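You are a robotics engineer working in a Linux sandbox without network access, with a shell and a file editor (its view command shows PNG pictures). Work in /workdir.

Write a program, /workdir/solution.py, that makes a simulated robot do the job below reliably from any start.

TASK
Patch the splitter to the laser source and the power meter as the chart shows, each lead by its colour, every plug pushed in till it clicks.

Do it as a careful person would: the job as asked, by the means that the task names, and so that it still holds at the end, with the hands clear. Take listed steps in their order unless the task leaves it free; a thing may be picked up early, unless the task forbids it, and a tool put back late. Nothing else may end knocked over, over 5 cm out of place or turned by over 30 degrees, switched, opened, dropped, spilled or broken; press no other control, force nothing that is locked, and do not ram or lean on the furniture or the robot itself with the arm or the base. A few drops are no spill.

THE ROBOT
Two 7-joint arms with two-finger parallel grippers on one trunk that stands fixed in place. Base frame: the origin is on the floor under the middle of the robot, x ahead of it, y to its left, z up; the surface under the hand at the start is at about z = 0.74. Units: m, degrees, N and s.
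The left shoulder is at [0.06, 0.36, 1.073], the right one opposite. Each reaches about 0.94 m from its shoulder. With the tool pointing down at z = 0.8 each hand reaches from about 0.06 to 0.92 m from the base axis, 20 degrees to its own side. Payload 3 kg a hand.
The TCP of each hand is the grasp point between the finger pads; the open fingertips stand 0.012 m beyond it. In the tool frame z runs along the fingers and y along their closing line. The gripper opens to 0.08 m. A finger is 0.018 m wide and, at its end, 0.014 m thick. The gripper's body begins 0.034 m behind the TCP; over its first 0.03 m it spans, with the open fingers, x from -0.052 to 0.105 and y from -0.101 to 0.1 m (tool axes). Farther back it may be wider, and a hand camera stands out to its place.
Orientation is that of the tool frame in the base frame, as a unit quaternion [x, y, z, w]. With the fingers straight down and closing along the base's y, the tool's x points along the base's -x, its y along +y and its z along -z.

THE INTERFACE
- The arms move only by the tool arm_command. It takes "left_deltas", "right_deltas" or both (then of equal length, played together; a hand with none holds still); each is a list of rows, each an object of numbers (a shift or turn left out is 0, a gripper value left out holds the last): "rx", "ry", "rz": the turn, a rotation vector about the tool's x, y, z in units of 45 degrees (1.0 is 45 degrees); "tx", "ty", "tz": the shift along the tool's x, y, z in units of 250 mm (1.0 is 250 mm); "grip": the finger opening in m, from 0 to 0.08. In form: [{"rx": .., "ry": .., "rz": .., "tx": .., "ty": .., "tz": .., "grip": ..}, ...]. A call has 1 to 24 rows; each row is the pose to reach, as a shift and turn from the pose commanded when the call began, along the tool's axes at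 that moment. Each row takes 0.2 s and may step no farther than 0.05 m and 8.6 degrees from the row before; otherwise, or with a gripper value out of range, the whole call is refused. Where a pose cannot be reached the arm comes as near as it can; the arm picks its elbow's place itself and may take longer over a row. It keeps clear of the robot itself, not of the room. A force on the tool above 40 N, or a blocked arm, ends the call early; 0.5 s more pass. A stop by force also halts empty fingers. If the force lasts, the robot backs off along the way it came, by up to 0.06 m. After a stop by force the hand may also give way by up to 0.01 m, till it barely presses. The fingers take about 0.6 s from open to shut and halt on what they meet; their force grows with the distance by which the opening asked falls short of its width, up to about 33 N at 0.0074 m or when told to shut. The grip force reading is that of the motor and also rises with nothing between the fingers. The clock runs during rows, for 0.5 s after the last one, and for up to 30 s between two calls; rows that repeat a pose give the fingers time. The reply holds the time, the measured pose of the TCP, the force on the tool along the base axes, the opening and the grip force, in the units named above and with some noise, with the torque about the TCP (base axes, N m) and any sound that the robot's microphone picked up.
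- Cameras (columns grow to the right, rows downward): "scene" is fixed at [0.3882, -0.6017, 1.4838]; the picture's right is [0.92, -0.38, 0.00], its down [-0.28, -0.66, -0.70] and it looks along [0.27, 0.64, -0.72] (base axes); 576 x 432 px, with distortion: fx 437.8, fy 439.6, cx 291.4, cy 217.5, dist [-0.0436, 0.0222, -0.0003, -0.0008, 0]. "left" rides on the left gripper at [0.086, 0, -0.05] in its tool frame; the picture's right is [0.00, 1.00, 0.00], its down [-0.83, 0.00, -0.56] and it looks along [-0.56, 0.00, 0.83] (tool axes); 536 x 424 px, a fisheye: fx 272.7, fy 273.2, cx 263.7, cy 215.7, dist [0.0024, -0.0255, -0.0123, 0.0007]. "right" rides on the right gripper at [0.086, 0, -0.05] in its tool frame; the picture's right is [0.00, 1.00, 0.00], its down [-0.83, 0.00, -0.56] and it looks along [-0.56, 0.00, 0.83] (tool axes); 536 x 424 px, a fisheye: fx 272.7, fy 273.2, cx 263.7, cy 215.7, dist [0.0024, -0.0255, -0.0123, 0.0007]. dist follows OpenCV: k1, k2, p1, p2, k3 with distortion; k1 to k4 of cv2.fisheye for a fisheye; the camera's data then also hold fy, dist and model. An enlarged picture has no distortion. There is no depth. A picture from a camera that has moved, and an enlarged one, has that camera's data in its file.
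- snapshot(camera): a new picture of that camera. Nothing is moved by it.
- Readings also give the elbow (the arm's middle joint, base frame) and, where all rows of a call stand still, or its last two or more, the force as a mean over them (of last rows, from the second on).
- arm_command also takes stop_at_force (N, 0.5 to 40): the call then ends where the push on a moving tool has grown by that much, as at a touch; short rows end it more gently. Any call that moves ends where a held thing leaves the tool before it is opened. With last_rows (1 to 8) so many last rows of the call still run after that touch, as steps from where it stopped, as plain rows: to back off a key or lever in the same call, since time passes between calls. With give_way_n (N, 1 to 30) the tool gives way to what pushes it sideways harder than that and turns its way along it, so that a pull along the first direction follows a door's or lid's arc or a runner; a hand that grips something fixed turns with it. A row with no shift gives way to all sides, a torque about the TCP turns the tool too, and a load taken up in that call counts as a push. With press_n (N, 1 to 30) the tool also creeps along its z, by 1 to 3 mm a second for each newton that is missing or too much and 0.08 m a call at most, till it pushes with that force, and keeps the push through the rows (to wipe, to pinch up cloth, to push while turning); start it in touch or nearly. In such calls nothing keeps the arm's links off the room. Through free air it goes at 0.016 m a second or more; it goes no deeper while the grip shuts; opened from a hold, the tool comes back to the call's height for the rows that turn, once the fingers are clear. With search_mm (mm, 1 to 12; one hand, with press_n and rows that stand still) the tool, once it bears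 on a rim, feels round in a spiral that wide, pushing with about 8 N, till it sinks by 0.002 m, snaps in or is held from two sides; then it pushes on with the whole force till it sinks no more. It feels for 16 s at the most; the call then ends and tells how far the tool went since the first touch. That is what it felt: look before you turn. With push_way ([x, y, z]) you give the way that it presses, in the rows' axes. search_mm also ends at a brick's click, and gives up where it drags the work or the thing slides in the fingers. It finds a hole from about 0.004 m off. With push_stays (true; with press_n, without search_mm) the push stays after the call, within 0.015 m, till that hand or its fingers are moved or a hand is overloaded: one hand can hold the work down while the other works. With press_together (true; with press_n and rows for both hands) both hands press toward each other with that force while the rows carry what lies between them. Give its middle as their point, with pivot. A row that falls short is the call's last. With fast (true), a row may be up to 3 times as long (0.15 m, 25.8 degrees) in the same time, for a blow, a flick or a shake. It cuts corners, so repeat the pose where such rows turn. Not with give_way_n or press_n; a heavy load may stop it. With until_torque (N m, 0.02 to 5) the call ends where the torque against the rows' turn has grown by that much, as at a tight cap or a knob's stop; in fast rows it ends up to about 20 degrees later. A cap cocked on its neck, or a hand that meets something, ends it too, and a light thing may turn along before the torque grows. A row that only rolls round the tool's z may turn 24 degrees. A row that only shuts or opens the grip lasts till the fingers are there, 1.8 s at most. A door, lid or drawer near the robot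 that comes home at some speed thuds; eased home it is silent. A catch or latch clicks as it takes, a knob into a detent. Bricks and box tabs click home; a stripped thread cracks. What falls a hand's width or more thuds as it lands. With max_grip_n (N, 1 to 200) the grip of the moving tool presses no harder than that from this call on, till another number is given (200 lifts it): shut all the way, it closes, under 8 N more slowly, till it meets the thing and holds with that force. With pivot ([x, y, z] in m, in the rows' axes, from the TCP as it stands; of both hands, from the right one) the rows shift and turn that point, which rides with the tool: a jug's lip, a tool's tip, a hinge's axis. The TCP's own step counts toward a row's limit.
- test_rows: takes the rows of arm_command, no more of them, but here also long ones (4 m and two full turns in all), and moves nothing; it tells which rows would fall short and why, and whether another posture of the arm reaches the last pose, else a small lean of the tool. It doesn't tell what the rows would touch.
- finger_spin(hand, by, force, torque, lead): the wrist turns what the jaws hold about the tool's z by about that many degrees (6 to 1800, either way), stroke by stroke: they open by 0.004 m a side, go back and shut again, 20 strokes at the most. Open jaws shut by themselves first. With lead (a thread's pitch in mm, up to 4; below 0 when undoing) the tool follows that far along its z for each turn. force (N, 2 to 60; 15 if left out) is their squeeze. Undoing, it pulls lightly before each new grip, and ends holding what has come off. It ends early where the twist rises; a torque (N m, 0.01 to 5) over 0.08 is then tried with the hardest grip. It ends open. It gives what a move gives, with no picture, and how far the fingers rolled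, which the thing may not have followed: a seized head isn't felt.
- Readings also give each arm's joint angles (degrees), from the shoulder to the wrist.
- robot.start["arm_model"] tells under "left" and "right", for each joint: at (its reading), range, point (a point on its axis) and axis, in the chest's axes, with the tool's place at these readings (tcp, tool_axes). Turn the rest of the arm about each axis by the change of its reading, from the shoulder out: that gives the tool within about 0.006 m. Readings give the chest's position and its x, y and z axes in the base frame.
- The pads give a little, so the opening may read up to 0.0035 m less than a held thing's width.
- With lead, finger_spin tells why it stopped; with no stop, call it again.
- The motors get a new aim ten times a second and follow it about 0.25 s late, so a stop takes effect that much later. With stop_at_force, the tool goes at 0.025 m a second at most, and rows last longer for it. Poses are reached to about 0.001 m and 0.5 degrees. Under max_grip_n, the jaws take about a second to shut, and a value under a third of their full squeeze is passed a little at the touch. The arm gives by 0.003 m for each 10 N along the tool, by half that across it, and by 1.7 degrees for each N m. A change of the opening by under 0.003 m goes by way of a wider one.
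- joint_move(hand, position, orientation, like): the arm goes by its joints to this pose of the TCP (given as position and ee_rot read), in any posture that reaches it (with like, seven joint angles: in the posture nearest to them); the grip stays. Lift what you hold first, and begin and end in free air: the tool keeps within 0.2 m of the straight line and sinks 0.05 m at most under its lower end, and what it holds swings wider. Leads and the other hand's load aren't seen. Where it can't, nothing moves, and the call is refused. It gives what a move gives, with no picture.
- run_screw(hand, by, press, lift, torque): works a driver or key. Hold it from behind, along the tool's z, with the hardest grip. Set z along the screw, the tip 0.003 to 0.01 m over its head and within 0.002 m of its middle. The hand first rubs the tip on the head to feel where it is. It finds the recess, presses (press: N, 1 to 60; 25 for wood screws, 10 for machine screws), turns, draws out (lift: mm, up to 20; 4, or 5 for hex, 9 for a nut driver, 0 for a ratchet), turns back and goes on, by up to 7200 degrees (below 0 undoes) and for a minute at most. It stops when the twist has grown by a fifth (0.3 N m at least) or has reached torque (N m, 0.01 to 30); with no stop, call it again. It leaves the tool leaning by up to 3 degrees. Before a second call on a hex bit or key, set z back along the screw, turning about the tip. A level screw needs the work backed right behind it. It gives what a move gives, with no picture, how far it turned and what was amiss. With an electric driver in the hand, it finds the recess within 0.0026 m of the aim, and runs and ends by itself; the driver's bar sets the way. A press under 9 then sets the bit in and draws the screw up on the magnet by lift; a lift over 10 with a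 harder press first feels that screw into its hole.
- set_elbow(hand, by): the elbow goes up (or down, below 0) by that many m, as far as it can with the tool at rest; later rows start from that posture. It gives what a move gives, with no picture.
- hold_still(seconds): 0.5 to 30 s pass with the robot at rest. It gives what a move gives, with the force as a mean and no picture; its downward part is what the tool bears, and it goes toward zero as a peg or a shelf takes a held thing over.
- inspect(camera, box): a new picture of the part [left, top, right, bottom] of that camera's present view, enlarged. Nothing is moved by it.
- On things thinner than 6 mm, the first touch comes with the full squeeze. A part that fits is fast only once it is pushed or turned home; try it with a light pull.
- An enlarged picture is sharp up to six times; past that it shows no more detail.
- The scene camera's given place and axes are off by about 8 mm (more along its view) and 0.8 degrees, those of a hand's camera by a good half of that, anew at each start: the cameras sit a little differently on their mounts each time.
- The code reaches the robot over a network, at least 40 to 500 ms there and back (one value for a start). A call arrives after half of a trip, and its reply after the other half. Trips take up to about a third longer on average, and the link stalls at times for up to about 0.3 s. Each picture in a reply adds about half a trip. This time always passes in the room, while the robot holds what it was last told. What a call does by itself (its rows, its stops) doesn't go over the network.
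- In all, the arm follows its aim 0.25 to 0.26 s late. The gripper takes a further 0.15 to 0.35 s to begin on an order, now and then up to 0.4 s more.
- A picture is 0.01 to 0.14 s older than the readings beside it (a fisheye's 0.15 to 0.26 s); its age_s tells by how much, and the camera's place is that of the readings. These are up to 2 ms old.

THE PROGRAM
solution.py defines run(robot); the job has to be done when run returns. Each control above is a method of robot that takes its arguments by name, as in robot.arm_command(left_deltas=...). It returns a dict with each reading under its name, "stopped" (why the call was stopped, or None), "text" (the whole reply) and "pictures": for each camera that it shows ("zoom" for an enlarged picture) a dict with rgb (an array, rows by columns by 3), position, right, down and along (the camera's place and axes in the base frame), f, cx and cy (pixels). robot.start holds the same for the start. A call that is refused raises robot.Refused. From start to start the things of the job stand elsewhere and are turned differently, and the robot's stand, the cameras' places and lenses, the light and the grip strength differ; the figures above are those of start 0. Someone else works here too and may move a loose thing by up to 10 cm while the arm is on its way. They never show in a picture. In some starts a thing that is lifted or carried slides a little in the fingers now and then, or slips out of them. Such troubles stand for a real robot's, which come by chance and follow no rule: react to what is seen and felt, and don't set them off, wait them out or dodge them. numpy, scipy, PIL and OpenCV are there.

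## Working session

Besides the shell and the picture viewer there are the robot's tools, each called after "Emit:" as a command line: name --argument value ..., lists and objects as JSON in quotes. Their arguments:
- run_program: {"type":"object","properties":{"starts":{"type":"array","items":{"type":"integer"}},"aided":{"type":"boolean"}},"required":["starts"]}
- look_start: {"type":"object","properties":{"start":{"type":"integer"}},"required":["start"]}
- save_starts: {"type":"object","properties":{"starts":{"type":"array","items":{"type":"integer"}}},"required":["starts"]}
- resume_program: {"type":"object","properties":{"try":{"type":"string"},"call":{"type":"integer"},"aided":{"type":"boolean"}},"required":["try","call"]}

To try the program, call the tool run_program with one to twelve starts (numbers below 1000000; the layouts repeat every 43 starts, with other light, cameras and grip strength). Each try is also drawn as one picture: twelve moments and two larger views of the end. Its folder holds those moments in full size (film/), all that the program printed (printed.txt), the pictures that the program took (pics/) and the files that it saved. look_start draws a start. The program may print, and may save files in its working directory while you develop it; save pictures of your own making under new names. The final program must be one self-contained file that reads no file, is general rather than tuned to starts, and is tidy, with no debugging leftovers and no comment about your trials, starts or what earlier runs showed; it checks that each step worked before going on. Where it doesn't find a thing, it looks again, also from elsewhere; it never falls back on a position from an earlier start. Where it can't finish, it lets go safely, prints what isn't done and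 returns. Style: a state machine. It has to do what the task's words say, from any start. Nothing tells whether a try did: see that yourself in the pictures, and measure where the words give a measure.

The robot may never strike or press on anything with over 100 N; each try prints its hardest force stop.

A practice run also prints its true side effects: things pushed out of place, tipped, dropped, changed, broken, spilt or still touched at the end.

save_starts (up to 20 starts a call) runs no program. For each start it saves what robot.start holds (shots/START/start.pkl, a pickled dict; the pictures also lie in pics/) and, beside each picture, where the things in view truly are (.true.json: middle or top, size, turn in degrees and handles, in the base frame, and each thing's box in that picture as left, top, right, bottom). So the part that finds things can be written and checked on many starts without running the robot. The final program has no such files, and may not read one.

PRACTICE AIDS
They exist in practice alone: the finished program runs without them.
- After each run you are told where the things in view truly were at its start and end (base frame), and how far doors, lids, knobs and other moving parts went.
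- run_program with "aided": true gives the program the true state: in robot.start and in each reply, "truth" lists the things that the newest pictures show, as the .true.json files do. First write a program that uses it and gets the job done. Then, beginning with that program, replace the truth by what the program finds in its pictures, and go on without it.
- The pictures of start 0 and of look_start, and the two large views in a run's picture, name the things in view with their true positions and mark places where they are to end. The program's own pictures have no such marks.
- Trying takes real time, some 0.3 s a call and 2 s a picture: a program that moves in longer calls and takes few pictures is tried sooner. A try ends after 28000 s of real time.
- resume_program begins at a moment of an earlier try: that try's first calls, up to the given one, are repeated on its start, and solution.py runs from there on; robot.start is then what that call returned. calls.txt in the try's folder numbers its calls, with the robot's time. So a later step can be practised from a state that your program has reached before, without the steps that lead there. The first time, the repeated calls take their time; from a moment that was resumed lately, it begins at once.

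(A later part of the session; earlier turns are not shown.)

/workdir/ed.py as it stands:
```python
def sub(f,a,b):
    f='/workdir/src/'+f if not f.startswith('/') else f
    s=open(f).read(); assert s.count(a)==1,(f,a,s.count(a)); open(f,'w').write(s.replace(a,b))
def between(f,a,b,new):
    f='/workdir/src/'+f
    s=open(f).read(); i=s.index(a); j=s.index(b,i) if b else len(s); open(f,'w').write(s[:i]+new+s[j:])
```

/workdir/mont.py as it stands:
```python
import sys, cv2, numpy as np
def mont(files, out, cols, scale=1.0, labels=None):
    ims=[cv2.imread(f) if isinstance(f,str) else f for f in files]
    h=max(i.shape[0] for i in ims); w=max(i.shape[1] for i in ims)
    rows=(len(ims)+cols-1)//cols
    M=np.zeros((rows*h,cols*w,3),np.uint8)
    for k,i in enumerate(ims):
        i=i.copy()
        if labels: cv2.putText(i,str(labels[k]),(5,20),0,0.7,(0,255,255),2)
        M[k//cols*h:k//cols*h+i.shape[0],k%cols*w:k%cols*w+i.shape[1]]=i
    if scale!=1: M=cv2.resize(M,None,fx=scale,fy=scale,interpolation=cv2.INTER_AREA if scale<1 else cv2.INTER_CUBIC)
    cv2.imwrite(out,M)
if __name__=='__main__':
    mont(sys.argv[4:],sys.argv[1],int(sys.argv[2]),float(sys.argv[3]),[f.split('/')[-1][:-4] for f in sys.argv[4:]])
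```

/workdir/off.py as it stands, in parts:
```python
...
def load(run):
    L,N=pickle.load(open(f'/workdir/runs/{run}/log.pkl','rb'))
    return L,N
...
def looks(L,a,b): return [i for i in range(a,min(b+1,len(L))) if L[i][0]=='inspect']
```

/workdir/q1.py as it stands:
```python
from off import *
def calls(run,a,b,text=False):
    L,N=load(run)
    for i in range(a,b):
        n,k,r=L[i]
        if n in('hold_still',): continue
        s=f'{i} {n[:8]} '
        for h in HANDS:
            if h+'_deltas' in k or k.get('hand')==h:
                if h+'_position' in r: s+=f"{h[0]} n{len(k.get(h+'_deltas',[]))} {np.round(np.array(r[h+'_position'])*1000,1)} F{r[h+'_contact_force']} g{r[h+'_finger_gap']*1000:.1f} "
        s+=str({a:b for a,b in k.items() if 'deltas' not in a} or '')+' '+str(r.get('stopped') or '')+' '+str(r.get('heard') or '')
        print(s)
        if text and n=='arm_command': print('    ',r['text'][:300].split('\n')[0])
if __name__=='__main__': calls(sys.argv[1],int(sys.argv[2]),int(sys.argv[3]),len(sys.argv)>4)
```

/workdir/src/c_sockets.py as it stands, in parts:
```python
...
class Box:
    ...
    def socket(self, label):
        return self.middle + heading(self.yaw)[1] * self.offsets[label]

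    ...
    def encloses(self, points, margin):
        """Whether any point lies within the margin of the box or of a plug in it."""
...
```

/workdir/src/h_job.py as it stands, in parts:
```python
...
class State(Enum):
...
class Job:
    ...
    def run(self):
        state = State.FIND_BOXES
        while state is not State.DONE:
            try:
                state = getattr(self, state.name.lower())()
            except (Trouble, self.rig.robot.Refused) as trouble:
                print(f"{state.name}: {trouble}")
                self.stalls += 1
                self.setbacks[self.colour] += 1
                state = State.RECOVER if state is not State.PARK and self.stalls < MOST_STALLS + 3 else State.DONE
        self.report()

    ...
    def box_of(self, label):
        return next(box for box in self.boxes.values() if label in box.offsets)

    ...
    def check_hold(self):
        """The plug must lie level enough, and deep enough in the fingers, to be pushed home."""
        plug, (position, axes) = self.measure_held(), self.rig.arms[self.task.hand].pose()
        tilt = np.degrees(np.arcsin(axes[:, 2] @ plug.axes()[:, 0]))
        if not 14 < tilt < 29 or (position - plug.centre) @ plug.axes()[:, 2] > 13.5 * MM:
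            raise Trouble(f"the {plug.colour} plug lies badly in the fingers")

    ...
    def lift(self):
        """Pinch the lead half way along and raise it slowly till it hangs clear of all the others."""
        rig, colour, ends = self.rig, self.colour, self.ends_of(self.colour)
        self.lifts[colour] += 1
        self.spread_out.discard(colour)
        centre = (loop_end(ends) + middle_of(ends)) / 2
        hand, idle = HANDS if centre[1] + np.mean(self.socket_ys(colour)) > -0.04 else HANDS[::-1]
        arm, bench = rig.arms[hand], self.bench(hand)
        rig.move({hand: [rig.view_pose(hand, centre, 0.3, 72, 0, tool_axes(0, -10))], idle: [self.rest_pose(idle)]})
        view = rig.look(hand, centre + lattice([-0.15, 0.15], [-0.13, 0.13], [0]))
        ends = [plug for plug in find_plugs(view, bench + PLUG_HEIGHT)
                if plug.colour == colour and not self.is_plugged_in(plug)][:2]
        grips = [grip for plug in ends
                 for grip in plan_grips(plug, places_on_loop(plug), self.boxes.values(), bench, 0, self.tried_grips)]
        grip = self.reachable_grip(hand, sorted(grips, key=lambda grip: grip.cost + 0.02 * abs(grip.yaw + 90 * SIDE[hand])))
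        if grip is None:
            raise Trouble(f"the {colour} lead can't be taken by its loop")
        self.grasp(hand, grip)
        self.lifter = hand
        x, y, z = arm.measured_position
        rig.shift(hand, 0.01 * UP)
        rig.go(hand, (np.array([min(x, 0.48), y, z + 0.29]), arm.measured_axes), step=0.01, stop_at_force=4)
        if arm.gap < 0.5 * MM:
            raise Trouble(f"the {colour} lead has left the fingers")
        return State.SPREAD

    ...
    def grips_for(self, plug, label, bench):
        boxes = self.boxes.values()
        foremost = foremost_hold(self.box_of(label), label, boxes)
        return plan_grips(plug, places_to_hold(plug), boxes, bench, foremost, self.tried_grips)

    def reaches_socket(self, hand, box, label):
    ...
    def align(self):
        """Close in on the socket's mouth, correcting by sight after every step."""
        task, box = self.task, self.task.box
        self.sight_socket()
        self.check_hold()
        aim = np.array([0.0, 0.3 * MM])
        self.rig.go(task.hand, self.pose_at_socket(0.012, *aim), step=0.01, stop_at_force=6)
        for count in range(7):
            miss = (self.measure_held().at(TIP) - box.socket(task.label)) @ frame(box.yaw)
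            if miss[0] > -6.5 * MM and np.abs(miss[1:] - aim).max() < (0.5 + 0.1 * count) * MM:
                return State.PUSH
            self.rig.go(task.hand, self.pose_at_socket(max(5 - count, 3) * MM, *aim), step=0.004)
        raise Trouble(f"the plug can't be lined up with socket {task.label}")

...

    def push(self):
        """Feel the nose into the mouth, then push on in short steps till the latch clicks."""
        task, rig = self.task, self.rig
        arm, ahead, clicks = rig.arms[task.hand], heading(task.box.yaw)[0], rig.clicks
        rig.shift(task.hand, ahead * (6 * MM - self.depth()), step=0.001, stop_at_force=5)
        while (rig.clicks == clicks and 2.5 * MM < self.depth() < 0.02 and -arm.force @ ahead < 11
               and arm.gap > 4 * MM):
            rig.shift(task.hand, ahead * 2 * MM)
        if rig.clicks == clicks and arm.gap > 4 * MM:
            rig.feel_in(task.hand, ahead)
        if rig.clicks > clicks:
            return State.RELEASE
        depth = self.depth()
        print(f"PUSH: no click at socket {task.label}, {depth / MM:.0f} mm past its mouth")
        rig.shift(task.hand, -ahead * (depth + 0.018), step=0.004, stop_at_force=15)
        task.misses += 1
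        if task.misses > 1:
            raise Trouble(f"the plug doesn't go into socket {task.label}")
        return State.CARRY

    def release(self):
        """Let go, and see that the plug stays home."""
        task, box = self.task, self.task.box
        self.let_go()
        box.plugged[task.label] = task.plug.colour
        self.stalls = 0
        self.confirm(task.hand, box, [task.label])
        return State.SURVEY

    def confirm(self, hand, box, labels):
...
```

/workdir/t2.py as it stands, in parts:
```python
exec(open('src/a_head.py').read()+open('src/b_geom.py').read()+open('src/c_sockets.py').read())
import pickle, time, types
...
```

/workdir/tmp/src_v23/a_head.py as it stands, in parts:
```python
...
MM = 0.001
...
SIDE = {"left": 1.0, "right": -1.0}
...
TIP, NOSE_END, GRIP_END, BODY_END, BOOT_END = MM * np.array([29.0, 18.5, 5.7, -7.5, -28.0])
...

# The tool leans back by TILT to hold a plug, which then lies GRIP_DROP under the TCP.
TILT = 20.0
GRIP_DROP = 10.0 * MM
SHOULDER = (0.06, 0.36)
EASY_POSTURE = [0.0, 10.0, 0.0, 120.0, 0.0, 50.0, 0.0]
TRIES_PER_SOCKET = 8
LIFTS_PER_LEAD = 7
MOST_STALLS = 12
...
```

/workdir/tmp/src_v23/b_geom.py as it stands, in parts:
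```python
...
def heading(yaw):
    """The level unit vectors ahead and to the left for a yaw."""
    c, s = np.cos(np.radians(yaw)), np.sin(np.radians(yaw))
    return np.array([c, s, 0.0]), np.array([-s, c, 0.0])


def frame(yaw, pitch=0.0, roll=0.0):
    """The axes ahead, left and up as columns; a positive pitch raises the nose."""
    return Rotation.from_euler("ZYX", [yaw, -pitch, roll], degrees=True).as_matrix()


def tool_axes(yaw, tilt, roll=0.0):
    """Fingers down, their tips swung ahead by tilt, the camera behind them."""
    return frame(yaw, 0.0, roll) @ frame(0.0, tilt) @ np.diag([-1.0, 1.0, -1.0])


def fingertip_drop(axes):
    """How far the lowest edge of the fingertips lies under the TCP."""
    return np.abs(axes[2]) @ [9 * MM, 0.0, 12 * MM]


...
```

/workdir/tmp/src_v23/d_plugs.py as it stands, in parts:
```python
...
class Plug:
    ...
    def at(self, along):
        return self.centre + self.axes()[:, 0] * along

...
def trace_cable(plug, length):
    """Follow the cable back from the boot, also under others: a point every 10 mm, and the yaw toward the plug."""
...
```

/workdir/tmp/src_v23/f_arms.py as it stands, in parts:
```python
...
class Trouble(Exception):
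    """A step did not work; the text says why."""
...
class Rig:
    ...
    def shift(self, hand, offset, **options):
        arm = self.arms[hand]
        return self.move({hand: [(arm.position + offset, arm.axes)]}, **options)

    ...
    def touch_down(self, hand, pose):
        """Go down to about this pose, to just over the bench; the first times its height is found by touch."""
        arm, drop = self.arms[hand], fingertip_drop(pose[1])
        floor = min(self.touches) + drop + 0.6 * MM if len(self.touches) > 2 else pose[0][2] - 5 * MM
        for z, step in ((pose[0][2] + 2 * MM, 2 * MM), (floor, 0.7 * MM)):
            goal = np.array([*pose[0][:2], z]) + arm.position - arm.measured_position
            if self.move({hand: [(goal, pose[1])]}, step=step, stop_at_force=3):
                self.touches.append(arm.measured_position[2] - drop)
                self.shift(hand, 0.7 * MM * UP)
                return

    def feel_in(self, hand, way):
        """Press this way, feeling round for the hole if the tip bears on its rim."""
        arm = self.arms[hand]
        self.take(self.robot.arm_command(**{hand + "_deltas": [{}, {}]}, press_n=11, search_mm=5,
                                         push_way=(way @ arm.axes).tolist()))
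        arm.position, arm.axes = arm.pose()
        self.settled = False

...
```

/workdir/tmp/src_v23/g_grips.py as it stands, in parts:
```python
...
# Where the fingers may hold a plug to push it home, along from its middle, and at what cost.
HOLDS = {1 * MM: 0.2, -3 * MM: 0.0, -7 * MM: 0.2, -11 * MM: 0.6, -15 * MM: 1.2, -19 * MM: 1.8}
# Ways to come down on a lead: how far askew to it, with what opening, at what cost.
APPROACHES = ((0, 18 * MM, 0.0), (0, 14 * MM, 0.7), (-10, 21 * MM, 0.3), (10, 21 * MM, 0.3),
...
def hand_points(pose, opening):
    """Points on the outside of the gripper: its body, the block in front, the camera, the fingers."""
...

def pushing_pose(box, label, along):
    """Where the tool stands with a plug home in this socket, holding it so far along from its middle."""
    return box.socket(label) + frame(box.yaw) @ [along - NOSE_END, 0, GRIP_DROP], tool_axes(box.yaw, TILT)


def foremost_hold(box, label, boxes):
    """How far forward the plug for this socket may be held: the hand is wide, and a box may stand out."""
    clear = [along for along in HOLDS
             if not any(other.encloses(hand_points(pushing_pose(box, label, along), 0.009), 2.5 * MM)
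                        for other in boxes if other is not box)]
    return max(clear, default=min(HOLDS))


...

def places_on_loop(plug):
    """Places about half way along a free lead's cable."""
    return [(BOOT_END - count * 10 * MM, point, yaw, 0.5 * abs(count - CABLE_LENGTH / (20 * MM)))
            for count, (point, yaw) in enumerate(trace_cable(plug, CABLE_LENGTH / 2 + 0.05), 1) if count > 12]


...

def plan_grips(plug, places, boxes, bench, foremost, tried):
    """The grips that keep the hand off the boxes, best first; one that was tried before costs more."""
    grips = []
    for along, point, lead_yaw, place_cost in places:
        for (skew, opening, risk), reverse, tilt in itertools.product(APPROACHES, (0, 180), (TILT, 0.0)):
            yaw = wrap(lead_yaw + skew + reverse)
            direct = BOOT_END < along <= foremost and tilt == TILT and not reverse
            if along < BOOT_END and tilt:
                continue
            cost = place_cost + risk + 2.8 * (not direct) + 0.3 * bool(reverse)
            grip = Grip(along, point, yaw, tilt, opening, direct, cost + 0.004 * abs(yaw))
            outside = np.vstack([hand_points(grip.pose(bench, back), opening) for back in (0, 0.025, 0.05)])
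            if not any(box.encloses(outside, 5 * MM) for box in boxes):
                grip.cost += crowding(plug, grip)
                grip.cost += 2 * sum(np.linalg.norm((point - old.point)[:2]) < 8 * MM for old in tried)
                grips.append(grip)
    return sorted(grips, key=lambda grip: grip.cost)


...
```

Emit:
run_program --starts '[25]' --aided true

```text
start 25: the program ran to its end; ended at 140 s after 56 calls; force stops 0; side effects: none; picture: runs/026_start25/film.png
truly, at the start (base frame, m): yellow test lead middle [0.584, 0.195, 0.742]; yellow plug middle [0.686, 0.274, 0.744], turned -65.0 degrees; yellow plug middle [0.71, 0.223, 0.744], turned -65.0 degrees; blue test lead middle [0.542, -0.245, 0.742]; blue plug middle [0.666, -0.211, 0.744], turned -87.0 degrees; blue plug middle [0.669, -0.267, 0.744], turned -87.0 degrees; orange test lead middle [0.561, 0.029, 0.742]; orange plug middle [0.689, 0.041, 0.744], turned -97.0 degrees; orange plug middle [0.682, -0.014, 0.744], turned -97.0 degrees; green test lead middle [0.607, -0.326, 0.742]; green plug middle [0.737, -0.314, 0.744], turned -124.0 degrees; green plug middle [0.706, -0.361, 0.744], turned -124.0 degrees; red test lead middle [0.591, -0.094, 0.742]; red plug middle [0.72, -0.098, 0.744], turned -104.0 degrees; red plug middle [0.706, -0.152, 0.744], turned -104.0 degrees; laser source middle [0.838, 0.205, 0.792], turned -99.0 degrees
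truly, at the end (base frame, m): yellow test lead middle [0.584, 0.195, 0.742]; yellow plug middle [0.686, 0.274, 0.744], turned -65.0 degrees; yellow plug middle [0.71, 0.223, 0.744], turned -65.0 degrees; blue test lead middle [0.542, -0.245, 0.742]; blue plug middle [0.666, -0.211, 0.744], turned -87.0 degrees; blue plug middle [0.669, -0.267, 0.744], turned -87.0 degrees; orange test lead middle [0.561, 0.029, 0.742]; orange plug middle [0.689, 0.041, 0.744], turned -97.0 degrees; orange plug middle [0.682, -0.014, 0.744], turned -97.0 degrees; green test lead middle [0.607, -0.326, 0.742]; green plug middle [0.737, -0.314, 0.744], turned -124.0 degrees; green plug middle [0.706, -0.361, 0.744], turned -124.0 degrees; red test lead middle [0.591, -0.094, 0.742]; red plug middle [0.72, -0.098, 0.744], turned -104.0 degrees; red plug middle [0.706, -0.152, 0.744], turned -104.0 degrees; laser source middle [0.838, 0.205, 0.792], turned -99.0 degrees
{'name': 'laser source', 'centre': [0.838, 0.205, 0.792], 'size': [0.13, 0.13, 0.104], 'yaw': -99.0, 'tilt': 0, 'foot_top_z': [0.74, 0.844]}
20 0.035 True [-3.4 34.9  0.9] [ 0.4  0.2 -0.1]
20 0.055 True [-3.2 54.3 -0.3] [ 0.6  0.4 -1. ]
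20 0.075 True [-2.9 76.2  0.7] [-0.4  0.1  0.8]
20 0.09 True [-2.6 91.5 -0.2] [-0.3  0.3 -0.4]
20 0.098 True [ 0.1 97.4  0. ] [ 0.1  0.2 -0.7]
25 0.035 True [ 0.6 35.5  1.1] [-0.5  0.1  0.3]
25 0.055 True [ 0.4 54.6  0.7] [-0.8 -0.6 -0.2]
25 0.075 True [-0.1 75.  -0.2] [ 0.  -0.2  0.5]
25 0.09 True [ 0.5 90.4  0.9] [-0.1  0.  -0.7]
25 0.098 True [ 5.  98.   1.6] [-0.1  0.8  0. ]
20 True 0.3 [ 0.4 -0.3  0.2]
25 True 0.0 [-0.3  0.2 -0.7]
28 True 0.3 [0.  0.2 0. ]
31 True 0.2 [0.7 0.7 0.8]
34 True 0.3 [ 0.4 -0.1  0.1]
```

```bash
cd /workdir && cat q10.py; python3 q1.py 023_start72 40 110 | cut -c1-200 | head -70; python3 - <<'EOF'
from off import *
L,N=load('023_start72'); print(looks(L,60,110))
EOF
```

```text
from off import *
ims=[];labs=[]
for a in sys.argv[2:]:
    if '_' in a: run=a; L,N=load(run); C=cams(L); continue
    i=int(a)
    while L[i][0]!='inspect': i+=1
    im=bgr(view(L,C,i)); s=480/max(im.shape[:2]); ims.append(cv2.resize(im,None,fx=s,fy=s,interpolation=cv2.INTER_AREA)); labs.append(f'{run[9:]}@{i}')
mont(ims,'tmp/q10.png',int(sys.argv[1]),1.0,labs)
40 inspect {'camera': 'right', 'box': [70, 24, 301, 279]}  
41 inspect {'camera': 'right', 'box': [230, 24, 460, 279]}  
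42 arm_comm l n6 [ 600.1  320.8 1030. ] F[-0.1, -0.1, -0.2] g17.7 r n6 [575.6 -92.1 967. ] F[-0.7, -0.7, -0.1] g18.3   
44 inspect {'camera': 'right', 'box': [142, 57, 384, 289]}  
45 test_row   
46 arm_comm r n17 [490.5 -86.9 867.4] F[-0.9, 0.8, -0.1] g18.3   
47 arm_comm r n11 [488.9 -87.6 770.2] F[0.5, 0.4, 0.4] g18.3 {'stop_at_force': 8}  
48 arm_comm r n9 [490.2 -87.6 755.6] F[-0.5, 0.7, 0.2] g18.3 {'stop_at_force': 3}  
49 arm_comm r n12 [490.6 -87.4 752.2] F[-0.3, -0.3, 0.0] g18.3 {'stop_at_force': 3} stopped in row 7 (right hand): the force on the tool changed by as much as was asked; the commanded pose now lies on
50 arm_comm r n2 [490.6 -87.6 753.4] F[0.8, 0.8, 0.5] g18.3   
51 arm_comm r n1 [490.6 -87.6 753.3] F[1.3, -0.4, 0.4] g1.7   
52 arm_comm r n2 [490.2 -87.5 763.1] F[-0.2, 0.0, 0.3] g1.7   
53 arm_comm r n24 [482.3 -86.7 994.9] F[-0.9, -0.4, 0.0] g1.7 {'stop_at_force': 4}  
54 arm_comm r n6 [ 480.9  -86.8 1043.7] F[0.2, -0.1, 0.5] g1.7 {'stop_at_force': 4}  
55 test_row   
56 arm_comm r n24 [ 543.1 -297.8 1038.8] F[-0.3, 0.0, 0.3] g1.7   
57 arm_comm r n24 [ 473.2 -297.   978.3] F[-0.5, 0.0, -0.2] g1.7   
58 arm_comm r n24 [ 362.9 -297.4  883.3] F[-0.6, 0.3, 0.6] g1.7   
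59 arm_comm r n24 [ 287.8 -298.   759.2] F[-1.0, -0.9, 0.6] g1.7   
60 arm_comm r n1 [ 287.8 -298.1  759.2] F[-0.2, -0.3, -0.2] g17.7   
61 arm_comm r n9 [ 287.2 -298.2  793.3] F[-0.1, -0.7, 0.7] g17.7   
62 arm_comm r n6 [ 287.3 -297.2  796.9] F[0.4, -0.5, 0.4] g17.7   
63 arm_comm l n13 [ 556.8  181.  1021.7] F[-0.2, 0.8, -0.8] g17.7 r n13 [ 556.9 -260.6 1020.2] F[-0.2, -0.2, 0.4] g17.7   
64 joint_mo r n0 [ 640.  -259.6 1019.9] F[0.6, 0.2, 0.5] g17.7 {'hand': 'right', 'position': [0.64, np.float64(-0.26), np.float64(1.02)], 'like': [0.0, 10.0, 0.0, 120.0, 0.0, 50.0, 0.0], 'orientation'
65 arm_comm r n4 [ 555.6 -261.  1018.7] F[0.2, -0.1, -0.5] g17.7   
67 inspect {'camera': 'left', 'box': [71, 25, 300, 278]}  
68 inspect {'camera': 'left', 'box': [231, 25, 458, 278]}  
69 inspect {'camera': 'right', 'box': [70, 23, 303, 278]}  
70 inspect {'camera': 'right', 'box': [232, 22, 461, 278]}  
71 arm_comm l n6 [ 599.   320.3 1029.9] F[-1.5, 0.0, 0.3] g17.7 r n6 [ 377.9 -287.1  966.3] F[0.1, -0.4, -0.3] g17.7   
73 inspect {'camera': 'right', 'box': [142, 55, 385, 288]}  
74 test_row   
75 test_row   
76 test_row   
77 test_row   
78 arm_comm l n7 [ 456.1  180.3 1020.7] F[-0.2, -0.4, 0.1] g17.7 r n7 [ 456.  -261.3 1021.1] F[0.4, 0.1, -0.2] g17.7   
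80 inspect {'camera': 'left', 'box': [71, 26, 301, 311]}  
81 inspect {'camera': 'left', 'box': [231, 25, 459, 311]}  
82 inspect {'camera': 'right', 'box': [72, 24, 304, 311]}  
83 inspect {'camera': 'right', 'box': [233, 23, 461, 311]}  
84 arm_comm l n7 [ 600.4  321.7 1030. ] F[0.0, 0.2, 0.0] g17.7 r n7 [ 377.2 -286.9  967.5] F[0.2, -0.2, -0.3] g17.7   
86 inspect {'camera': 'right', 'box': [143, 57, 385, 289]}  
87 test_row   
88 test_row   
89 test_row   
90 test_row   
91 arm_comm l n7 [ 555.7  300.4 1019.7] F[-0.4, 0.7, 0.3] g17.7 r n7 [ 556.2 -381.3 1019.4] F[-0.1, 0.5, 0.6] g17.7   
93 inspect {'camera': 'left', 'box': [69, 26, 299, 279]}  
94 inspect {'camera': 'left', 'box': [229, 26, 457, 279]}  
95 inspect {'camera': 'right', 'box': [71, 23, 303, 278]}  
96 inspect {'camera': 'right', 'box': [232, 22, 461, 278]}  
97 arm_comm l n7 [ 599.2  319.2 1029.9] F[1.1, -0.2, 0.7] g17.7 r n7 [ 376.4 -286.5  966.1] F[0.3, -0.1, 0.3] g17.7   
99 inspect {'camera': 'right', 'box': [141, 57, 383, 290]}  
100 test_row   
101 test_row   
102 test_row   
103 test_row   
104 arm_comm l n8 [ 636.3  139.9 1019.7] F[0.0, 0.6, 0.7] g17.7 r n8 [ 637.1 -219.4 1020.5] F[-0.4, -0.1, 0.3] g17.7   
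106 inspect {'camera': 'left', 'box': [71, 25, 301, 245]}  
107 inspect {'camera': 'left', 'box': [231, 25, 460, 245]}  
108 inspect {'camera': 'right', 'box': [70, 23, 301, 244]}  
109 inspect {'camera': 'right', 'box': [230, 23, 459, 244]}  
[67, 68, 69, 70, 73, 80, 81, 82, 83, 86, 93, 94, 95, 96, 99, 106, 107, 108, 109]
```

```bash
cd /workdir && python3 q10.py 2 023_start72 44 73 && python3 - <<'EOF'
from off import *
L,N=load('023_start72')
for i in (74,75,76,77): print(L[i][2]['text'][:420]); print()
print([ (p['colour'],np.round(p['centre'],3),round(p['yaw'])) for n in N if n['kind']=='plugs' and n['call']==70 for p in n['plugs'] if p['colour']=='red'])
EOF
```

```text
right hand would fall short: row 1, 2 (row 1: joint 2, 4 at its end (1 is at the shoulder); short by 0.024 m and 16.0 degrees; another posture of the arm reaches the last pose)

right hand would fall short: row 1, 2 (row 1: joint 2, 4 at its end (1 is at the shoulder); short by 0.017 m and 7.0 degrees; another posture of the arm reaches the last pose)

right hand would fall short: row 1, 2 (row 1: joint 2, 4 at its end (1 is at the shoulder); short by 0.017 m and 10.0 degrees; another posture of the arm reaches the last pose)

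right hand would fall short: row 1, 2 (row 1: the arm would meet the robot's body; short by 0.027 m and 22.0 degrees; another posture of the arm reaches the last pose)

[('red', array([ 0.489, -0.285,  0.748]), 3), ('red', array([ 0.501, -0.301,  0.748]), -7)]
```

View /workdir/tmp/q10.png

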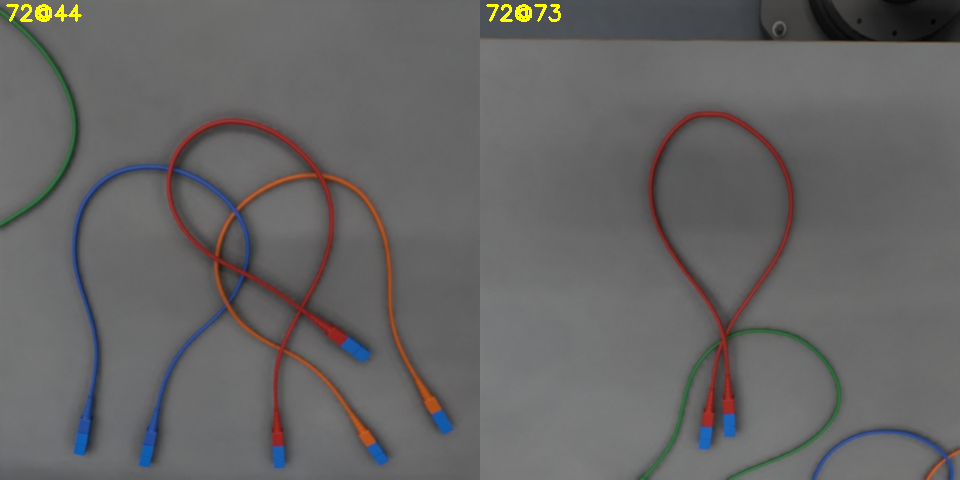

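```bash
cd /workdir && cat > q44.py <<'EOF'
from off import *
import os
R=[];S=[]
for run in sorted(os.listdir('runs')):
    if run[:3] not in('022','023','019','018','017'): continue
    try: L,N=load(run)
    except Exception: continue
    for j,n in enumerate(N):
        if n['kind']=='grasp' and n['grip']['along']<-0.15:
            h=min(n['gaps'],key=n['gaps'].get); p=n['grip']['point']
            R.append((round(np.hypot(p[0]-0.06,p[1]-SIDE[h]*0.36),3),h[0],round(p[0],2),round(p[1],2),round(n['grip']['yaw'])))
        if n['kind']=='spread':
            g=[m for m in N[:j] if m['kind']=='grasp'][-1]; h=min(g['gaps'],key=g['gaps'].get); p=n['place']
            jm=any(L[i][0]=='joint_move' for i in range(n['call'],min(n['call']+5,len(L))))
            S.append((np.hypot(p[0]-0.205-0.06,p[1]-SIDE[h]*0.36),jm,p[0],p[1]))
        if n['kind']=='trouble': print(run,n['call'],n['name'],n['text'][:70])
print(sorted(R)[:20])
S=np.array(S); print(len(S))
for lo in np.arange(0.2,0.5,0.02):
    m=(S[:,0]>=lo)&(S[:,0]<lo+0.02)
    if m.any(): print(round(lo,2),m.sum(),S[m,1].mean().round(2))
print(np.percentile(S[:,2],[0,10,50,90,100]))
EOF
python3 q44.py | sed 's/np.float64//g' | grep -v "^01[789]\|_start70"
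```

```text
022_start45 178 lift the right hand was stopped on its way
022_start54 166 grasp the fingers missed the blue lead
022_start54 166 lift the fingers missed the blue lead
022_start54 184 grasp the fingers missed the blue lead
022_start54 184 lift the fingers missed the blue lead
022_start63 640 align socket IN is not seen
022_start63 686 align socket IN is not seen
023_start65 141 grasp the fingers missed the red lead
023_start65 141 pick the fingers missed the red lead
023_start65 199 align the red plug lies badly in the fingers
023_start68 638 carry the yellow plug lies badly in the fingers
023_start68 695 measure_held no yellow plug is seen between the fingers
023_start68 695 carry no yellow plug is seen between the fingers
023_start68 722 grasp the fingers missed the yellow lead
023_start68 722 pick the fingers missed the yellow lead
023_start68 776 grasp the fingers missed the yellow lead
023_start68 776 pick the fingers missed the yellow lead
023_start68 800 grasp the fingers missed the yellow lead
023_start68 800 pick the fingers missed the yellow lead
023_start68 883 carry the yellow plug lies badly in the fingers
023_start72 77 lift the red lead can't be taken by its loop
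023_start72 90 lift the red lead can't be taken by its loop
023_start72 103 lift the red lead can't be taken by its loop
023_start72 358 lift the red lead can't be taken by its loop
023_start72 606 lift the red lead can't be taken by its loop
023_start72 619 lift the red lead can't be taken by its loop
023_start72 669 grasp the fingers missed the red lead
023_start72 669 pick the fingers missed the red lead
023_start74 660 align the yellow plug lies badly in the fingers
[((0.295), 'r', (0.31), (-0.2), 89), ((0.322), 'r', (0.36), (-0.23), -4), ((0.327), 'r', (0.37), (-0.27), 85), ((0.347), 'r', (0.31), (-0.12), 84), ((0.364), 'r', (0.42), (-0.29), 84), ((0.372), 'r', (0.42), (-0.28), 89), ((0.381), 'l', (0.44), (0.34), -84), ((0.387), 'r', (0.45), (-0.39), 122), ((0.393), 'r', (0.44), (-0.28), 81), ((0.398), 'r', (0.45), (-0.26), 101), ((0.399), 'r', (0.46), (-0.39), 85), ((0.401), 'r', (0.44), (-0.23), 75), ((0.402), 'r', (0.44), (-0.23), 91), ((0.402), 'r', (0.45), (-0.44), 114), ((0.406), 'l', (0.45), (0.24), -91), ((0.409), 'r', (0.44), (-0.22), 44), ((0.409), 'r', (0.46), (-0.27), 128), ((0.409), 'r', (0.47), (-0.32), 92), ((0.412), 'r', (0.45), (-0.48), 106), ((0.415), 'l', (0.46), (0.27), -103)]
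117
0.22 2 1.0
0.24 4 1.0
0.26 10 1.0
0.28 11 0.64
0.3 17 0.0
0.32 22 0.05
0.34 13 0.23
0.36 14 0.14
0.38 3 0.0
0.4 7 0.0
0.42 3 0.0
0.44 3 0.0
0.46 2 0.0
0.48 1 0.0
[0.48224565 0.50266494 0.51124604 0.51704982 0.60413727]
```

```bash
cd /workdir && cat q7.py; python3 q7.py 023_start68 2>&1 | cut -c1-400 | head; python3 - <<'EOF'
from off import *
import os,re
for run in sorted(os.listdir('runs')):
    if run[:3] not in('022','023','019','018','017'): continue
    try: L,N=load(run)
    except Exception: continue
    for i,(n,k,r) in enumerate(L):
        s=str(r.get('stopped'))
        if r.get('stopped') and 'as was asked' not in s and n=='arm_command' and 'search_mm' not in k: print(run,i,{a:b for a,b in k.items() if 'deltas' not in a},s[:200])
EOF
```

```text
from off import *
for run in sys.argv[1:]:
    L,N=load(run); last=None
    for i,(n,k,r) in enumerate(L):
        s=r.get('stops so far')
        if s!=last and s: print(run,i,n,s,(r['stopped'] or '')[:90],{a:b for a,b in k.items() if 'deltas' not in a}, r['left_position'],r['right_position']); last=s
023_start68 49 arm_command 1, the hardest at 40 N stopped in row 7 (right hand): the force on the tool passed its limit at 40 N (the reading {'stop_at_force': 3} [0.6015, 0.321, 1.03] [0.5136, -0.0815, 0.7523]
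017_start62 97 {'stop_at_force': 3} stopped in row 10 (right hand): the force on the tool passed its limit at 40 N (the readings are from after the stop); the commanded pose is now the measured one
017_start63 652 {} stopped in row 9 (left hand): the held thing left the tool; the commanded pose is now the measured one
019_start49 65 {} stopped in row 7 (left hand): the arm was blocked (forearm on something outside); the commanded pose is now the measured one
019_start49 90 {} stopped in row 8 (left hand): the arm was blocked (forearm on something outside); the commanded pose is now the measured one
019_start52 48 {'stop_at_force': 3} stopped in row 5 (left hand): the force on the tool passed its limit at 40 N (the readings are from after the stop); the commanded pose is now the measured one
019_start62 126 {} stopped in row 6 (right hand): the held thing left the tool; the commanded pose is now the measured one
019_start62 205 {} stopped in row 5 (right hand): the held thing left the tool; the commanded pose is now the measured one
023_start68 49 {'stop_at_force': 3} stopped in row 7 (right hand): the force on the tool passed its limit at 40 N (the readings are from after the stop); the commanded pose is now the measured one
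```

```bash
cd /workdir && python3 q1.py 023_start68 45 52 | cut -c1-330; python3 q1.py 017_start62 94 99 | cut -c1-200;  python3 q1.py 019_start52 45 50 | cut -c1-200; python3 - <<'EOF'
from off import *
import os
T=[]
for run in sorted(os.listdir('runs')):
    if run[:3] not in('022','023'): continue
    L,N=load(run); t=[]
    s=[n for n in N if n['kind']=='state' and n['name']=='survey']
    if not s: continue
    for i,(n,k,r) in enumerate(L):
        if k.get('stop_at_force')==3 and r.get('stopped'):
            h='left' if 'left_deltas' in k else 'right'
            A=Rotation.from_quat(r[h+'_ee_rot']).as_matrix(); z=r[h+'_position'][2]-fingertip_drop(A)
            t.append(f"{h[0]}{(z-0.74)*1e3:.1f}")
    print(run,{h:round((v[1]-0.782)*1e3,1) for h,v in s[0]['cams'].items()},' '.join(t))
EOF
```

```text
45 test_row   
46 arm_comm r n18 [513.4 -80.2 869.1] F[-0.5, 0.1, 0.0] g17.9   
47 arm_comm r n11 [512.7 -81.  770.6] F[-0.6, 0.9, 0.6] g17.9 {'stop_at_force': 8}  
48 arm_comm r n9 [513.3 -81.5 755.1] F[-0.9, 0.0, -0.9] g17.9 {'stop_at_force': 3}  
49 arm_comm r n11 [513.6 -81.5 752.3] F[0.6, 0.2, 1.3] g17.9 {'stop_at_force': 3} stopped in row 7 (right hand): the force on the tool passed its limit at 40 N (the readings are from after the stop); the commanded pose is now the measured one 
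50 arm_comm r n2 [513.9 -81.7 753.4] F[0.2, 0.2, 1.2] g17.9   
51 arm_comm r n1 [513.9 -81.6 753.3] F[0.9, -0.1, -0.2] g2.1   
94 arm_comm r n8 [ 579.5 -224.9  864.5] F[-0.2, 0.1, 1.3] g18.4   
95 arm_comm r n11 [ 612.2 -221.2  771.6] F[0.2, 0.1, 0.2] g18.4 {'stop_at_force': 8}  
96 arm_comm r n9 [ 618.3 -218.9  759. ] F[-0.5, -0.5, -0.4] g18.4 {'stop_at_force': 3}  
97 arm_comm r n12 [ 618.3 -219.1  754.9] F[-0.3, 0.1, -0.4] g18.4 {'stop_at_force': 3} stopped in row 10 (right hand): the force on the tool passed its limit at 40 N (the readings are from after the s
98 arm_comm r n2 [ 618.3 -218.8  755.8] F[1.0, 0.3, -0.4] g18.4   
45 arm_comm l n17 [452.  214.8 868.8] F[0.6, 0.2, -0.5] g17.9   
46 arm_comm l n11 [451.9 212.8 769.2] F[0.2, -0.5, -0.5] g17.9 {'stop_at_force': 8}  
47 arm_comm l n9 [452.  214.9 755.6] F[-0.9, -0.4, 0.7] g17.9 {'stop_at_force': 3}  
48 arm_comm l n12 [451.9 214.6 752.3] F[0.6, -0.1, -0.8] g17.9 {'stop_at_force': 3} stopped in row 5 (left hand): the force on the tool passed its limit at 40 N (the readings are from after the stop);
49 arm_comm l n2 [452.1 214.8 753.5] F[0.1, 0.3, 0.2] g17.9   
022_start45 {'left': np.float64(0.9), 'right': np.float64(1.0)} r0.3 r0.1 r0.5 r0.4 r0.4
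022_start49 {'left': np.float64(0.9), 'right': np.float64(1.5)} r0.2 r0.1 r0.1 r0.4 r0.1 l0.4
022_start50 {'left': np.float64(1.7), 'right': np.float64(2.1)} r0.3 r0.2 r0.2
022_start52 {'left': np.float64(1.6), 'right': np.float64(1.9)} r0.5 r0.4 r0.2 r0.2
022_start54 {'left': np.float64(1.3), 'right': np.float64(2.1)} r0.4 r0.3 r0.0 r3.0 r3.1
022_start55 {'left': np.float64(1.2), 'right': np.float64(1.5)} r0.3 r0.5 r0.3
022_start56 {'left': np.float64(1.6), 'right': np.float64(2.4)} r0.4 r0.4 r0.3
022_start57 {'left': np.float64(0.7), 'right': np.float64(1.1)} r0.5 r0.2 r0.2 r0.2
022_start59 {'left': np.float64(1.7), 'right': np.float64(1.4)} r0.2 r0.4 r0.3 r0.4
022_start60 {'left': np.float64(1.2), 'right': np.float64(1.5)} r0.4 r0.4 r0.2 r0.6
022_start62 {'left': np.float64(1.4), 'right': np.float64(2.1)} r0.4 r0.2 r0.1 r0.3 r0.3
022_start63 {'left': np.float64(1.6), 'right': np.float64(2.3)} r0.4 l0.5 r0.1 l0.7 r0.3 r0.1 l0.4 l0.5
023_start64 {'left': np.float64(1.6), 'right': np.float64(1.9)} r0.3 r0.4 r0.3 r0.4
023_start65 {'left': np.float64(0.9), 'right': np.float64(1.9)} r0.3 r0.1 r0.2 r5.0 l0.2 r0.4
023_start66 {'left': np.float64(1.5), 'right': np.float64(1.4)} r0.3 r0.3 r0.3
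023_start67 {'left': np.float64(1.3), 'right': np.float64(1.6)} r0.2 r0.1 r0.1 l0.3 l0.2
023_start68 {'left': np.float64(1.3), 'right': np.float64(1.8)} r0.3 r0.3 r0.3 r0.5 l6.3 l7.6 l1.3 l5.7
023_start69 {'left': np.float64(1.1), 'right': np.float64(1.6)} r0.3 r0.2 r0.3 l0.4
023_start71 {'left': np.float64(1.7), 'right': np.float64(2.1)} r0.6 r0.5 r0.2
023_start72 {'left': np.float64(1.5), 'right': np.float64(1.6)} r0.2 r0.3 l0.3 r1.8 r3.3
023_start73 {'left': np.float64(1.7), 'right': np.float64(1.6)} r0.3 r0.4 r0.0 l0.4
023_start74 {'left': np.float64(0.9), 'right': np.float64(1.6)} r0.5 r0.2 r0.1 r0.3 l0.4
023_start75 {'left': np.float64(1.6), 'right': np.float64(1.9)} r0.3 r0.4 r0.3
```

```bash
cd /workdir && python3 - <<'EOF'
from off import *
import os
T=[]
for run in sorted(os.listdir('runs')):
    if run[:3] not in('022','023','017','019'): continue
    try: L,N=load(run)
    except Exception: continue
    for j,n in enumerate(N):
        if n['kind']=='state' and n['name']=='push':
            h=[m for m in N[:j] if m['kind']=='held'][-1]; t=[m for m in N[:j] if m['kind']=='task'][-1]
            e=[m for m in N[j+1:] if m['kind'] in('push','trouble')]
            r=[x[2] for x in L[:n['call']+1] if 'left_position' in x[2]][-1]
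            A=Rotation.from_quat(r[t['hand']+'_ee_rot']).as_matrix(); p=np.array(r[t['hand']+'_position'])
            al=(p-h['plug']['centre'])@heading(h['plug']['yaw'])[0]
            T.append((h['tilt'],h['plug']['score'],t['grip']['along']*1e3,al*1e3,(p-h['plug']['centre'])[2]*1e3,e[0].get('next')=='RELEASE' if e else 0))
T=np.array(T)
print(np.percentile(T[:,0],[0,1,5,25,50,75,95,99,100]).round(1))
print('along err',np.percentile(T[:,3]-T[:,2],[0,1,5,25,50,75,95,99,100]).round(1))
print('drop',np.percentile(T[:,4],[0,1,5,25,50,75,95,99,100]).round(1))
print(T[T[:,0]>22.5].round(2))
EOF
```

```text
[14.1 16.6 18.5 20.1 20.4 20.7 21.1 23.  27.3]
along err [-2.2 -1.3 -0.6  0.   0.5  1.   1.7  2.2  2.8]
drop [ 6.   7.5  7.9  8.8  9.2  9.7 10.3 10.9 11.6]
[[ 27.25   0.73  -3.    -5.19   5.99   1.  ]
 [ 23.67   0.87   1.     0.14   8.91   1.  ]
 [ 22.6    0.98  -3.    -3.33   7.61   1.  ]
 [ 23.81   0.98 -15.   -15.42  10.28   1.  ]
 [ 23.42   0.85   1.     2.04   7.83   1.  ]]
```

```bash
cd /workdir && python3 - <<'EOF'
from ed import *
sub('a_head.py','''# The tool leans back by TILT to hold a plug, which then lies GRIP_DROP under the TCP.
TILT = 20.0
''','''# The tool leans back by TILT to hold a plug, which then lies GRIP_DROP under the TCP.
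# Where another box stands out beside the socket, it leans farther to keep its body clear.
TILT, STEEP_TILT = 20.0, 25.0
''')
sub('g_grips.py','''HOLDS = {1 * MM: 0.2, -3 * MM: 0.0, -7 * MM: 0.2, -11 * MM: 0.6, -15 * MM: 1.2, -19 * MM: 1.8}
''','''HOLDS = {along * MM: cost for along, cost in (
    (1, 0.2), (-3, 0.0), (-7, 0.2), (-9, 0.4), (-11, 0.6), (-13, 1.1), (-15, 1.8), (-17, 3.2))}
# Held behind this, a plug swivels between the fingers when its tip is pressed on something.
LAST_FIRM_HOLD = -12 * MM
''')
between('g_grips.py','def pushing_pose(','def places_on_loop','''def pushing_pose(box, label, along, tilt=TILT):
    """Where the tool stands with a plug home in this socket, holding it so far along from its middle."""
    return box.socket(label) + frame(box.yaw) @ [along - NOSE_END, 0, GRIP_DROP], tool_axes(box.yaw, tilt)


def holds_for(box, label, boxes):
    """The tool's tilt, and the holds on the plug with their costs, that keep the wide hand off the other boxes."""
    for tilt in (TILT, STEEP_TILT):
        clear = [along for along in HOLDS
                 if not any(other.encloses(hand_points(pushing_pose(box, label, along, tilt), 0.009), 2 * MM)
                            for other in boxes if other is not box)] or [min(HOLDS)]
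        if max(clear) > -8 * MM:
            break
    least = min(HOLDS[along] for along in clear)
    return tilt, {along: HOLDS[along] - least for along in clear}


def places_to_hold(plug, holds):
    """Places on a plug and on its cable: (along, point, the lead's yaw there, cost)."""
    costs = {**HOLDS, 10 * MM: 0.3, 18 * MM: 0.7, **holds}
    places = [(along, plug.at(along), plug.yaw, cost) for along, cost in costs.items()]
    for count, (point, yaw) in enumerate(trace_cable(plug, 0.14)[1:], 2):
        places.append((BOOT_END - count * 10 * MM, point, yaw, 3.2 + 0.05 * count))
    return places


''')
sub('g_grips.py','''def plan_grips(plug, places, boxes, bench, foremost, tried):
    """The grips that keep the hand off the boxes, best first; one that was tried before costs more."""
''','''def plan_grips(plug, places, boxes, bench, tried, lean=TILT, holds=()):
    """The grips that keep the hand off the boxes, best first; one that was tried before costs more.

    A grip is fit to insert the plug if it is one of the holds, from behind and with the given lean.
    """
''')
sub('g_grips.py','(0, 180), (TILT, 0.0)):','(0, 180), (lean, 0.0)):')
sub('g_grips.py','direct = BOOT_END < along <= foremost and tilt == TILT and not reverse','direct = along in holds and tilt == lean and not reverse')
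sub('h_job.py','self.boxes.values(), bench, 0, self.tried_grips)]','self.boxes.values(), bench, self.tried_grips)]')
sub('h_job.py','''        foremost = foremost_hold(self.box_of(label), label, boxes)
        return plan_grips(plug, places_to_hold(plug), boxes, bench, foremost, self.tried_grips)
''','''        tilt, holds = holds_for(self.box_of(label), label, boxes)
        return plan_grips(plug, places_to_hold(plug, holds), boxes, bench, self.tried_grips, tilt, holds)
''')
sub('h_job.py','''        if grip is None:
            raise Trouble(f"the {colour} lead can't be taken by its loop")''','''        if grip is None:
            self.lifts[colour] += 2
            raise Trouble(f"the {colour} lead can't be taken by its loop")''')
sub('h_job.py','if not 14 < tilt < 29 or','if not self.task.grip.tilt - 6 < tilt < 30 or')
sub('h_job.py','''        aim = np.array([0.0, 0.3 * MM])
''','''        aim = AIMS[task.misses]
''')
sub('a_head.py','''TRIES_PER_SOCKET = 8
''','''# Where the plug's tip is aimed, left of and over the mouth's middle: at first, and after each miss.
AIMS = MM * np.array([[0.0, 0.3], [0.0, -0.6], [0.5, 0.0], [-0.5, 0.0]])
TRIES_PER_SOCKET = 8
''')
between('h_job.py','    def push(self):','    def release(self):','''    def push(self):
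        """Feel the nose into the mouth, then push on in short steps till the latch clicks.

        If the tip meets the rim, a firmly held plug feels round for the mouth; any other is aimed anew.
        """
        task, rig = self.task, self.rig
        arm, ahead, clicks = rig.arms[task.hand], heading(task.box.yaw)[0], rig.clicks
        firm, last_aim = task.grip.along > LAST_FIRM_HOLD, task.misses == len(AIMS) - 1

        def unlatched():
            return rig.clicks == clicks and arm.gap > 4 * MM

        rig.shift(task.hand, ahead * (6 * MM - self.depth()), step=0.001, stop_at_force=5 if firm else 2.5)
        entered = self.depth() > 2.7 * MM
        while entered and unlatched() and self.depth() < 0.02 and -arm.force @ ahead < 11:
            rig.shift(task.hand, ahead * 2 * MM)
        if unlatched() and (firm or entered or last_aim):
            rig.feel_in(task.hand, ahead)
        if rig.clicks > clicks:
            return State.RELEASE
        depth = self.depth()
        print(f"PUSH: no click at socket {task.label}, {depth / MM:.0f} mm past its mouth")
        rig.shift(task.hand, -ahead * (depth + 0.018), step=0.004, stop_at_force=15)
        if last_aim or (task.misses and (firm or entered)):
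            raise Trouble(f"the plug doesn't go into socket {task.label}")
        task.misses += 1
        return State.CARRY

''')
sub('f_arms.py','(floor, 0.7 * MM)):','(floor, 0.45 * MM)):')
sub('h_job.py','except (Trouble, self.rig.robot.Refused) as trouble:','except (Trouble, ValueError, self.rig.robot.Refused) as trouble:')
EOF
grep -n "foremost\|TILT" src/*.py | grep -v "^src/a_head"
```

```text
src/g_grips.py:44:def pushing_pose(box, label, along, tilt=TILT):
src/g_grips.py:51:    for tilt in (TILT, STEEP_TILT):
src/g_grips.py:88:def plan_grips(plug, places, boxes, bench, tried, lean=TILT, holds=()):
src/h_job.py:99:        self.rig.move({hand: [self.rig.view_pose(hand, box.middle, 0.23, 32, 0, tool_axes(0, TILT))]})
src/h_job.py:141:        self.rig.move({hand: [(np.array([0.56 - back, y, 0.98 + back]), tool_axes(0, TILT))]
src/h_job.py:177:        self.rig.move({"left": [(np.array([0.68, source.middle[1], 0.9]), tool_axes(0, TILT))],
src/h_job.py:357:        eye = rig.view_pose(hand, task.plug.centre, 0.21, 90 - TILT, task.grip.yaw, tool_axes(task.grip.yaw, -10))
```

```bash
cd /workdir && cat src/*.py dev.py > solution.py && python3 -c "import solution"
```

```text
(no output)
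```

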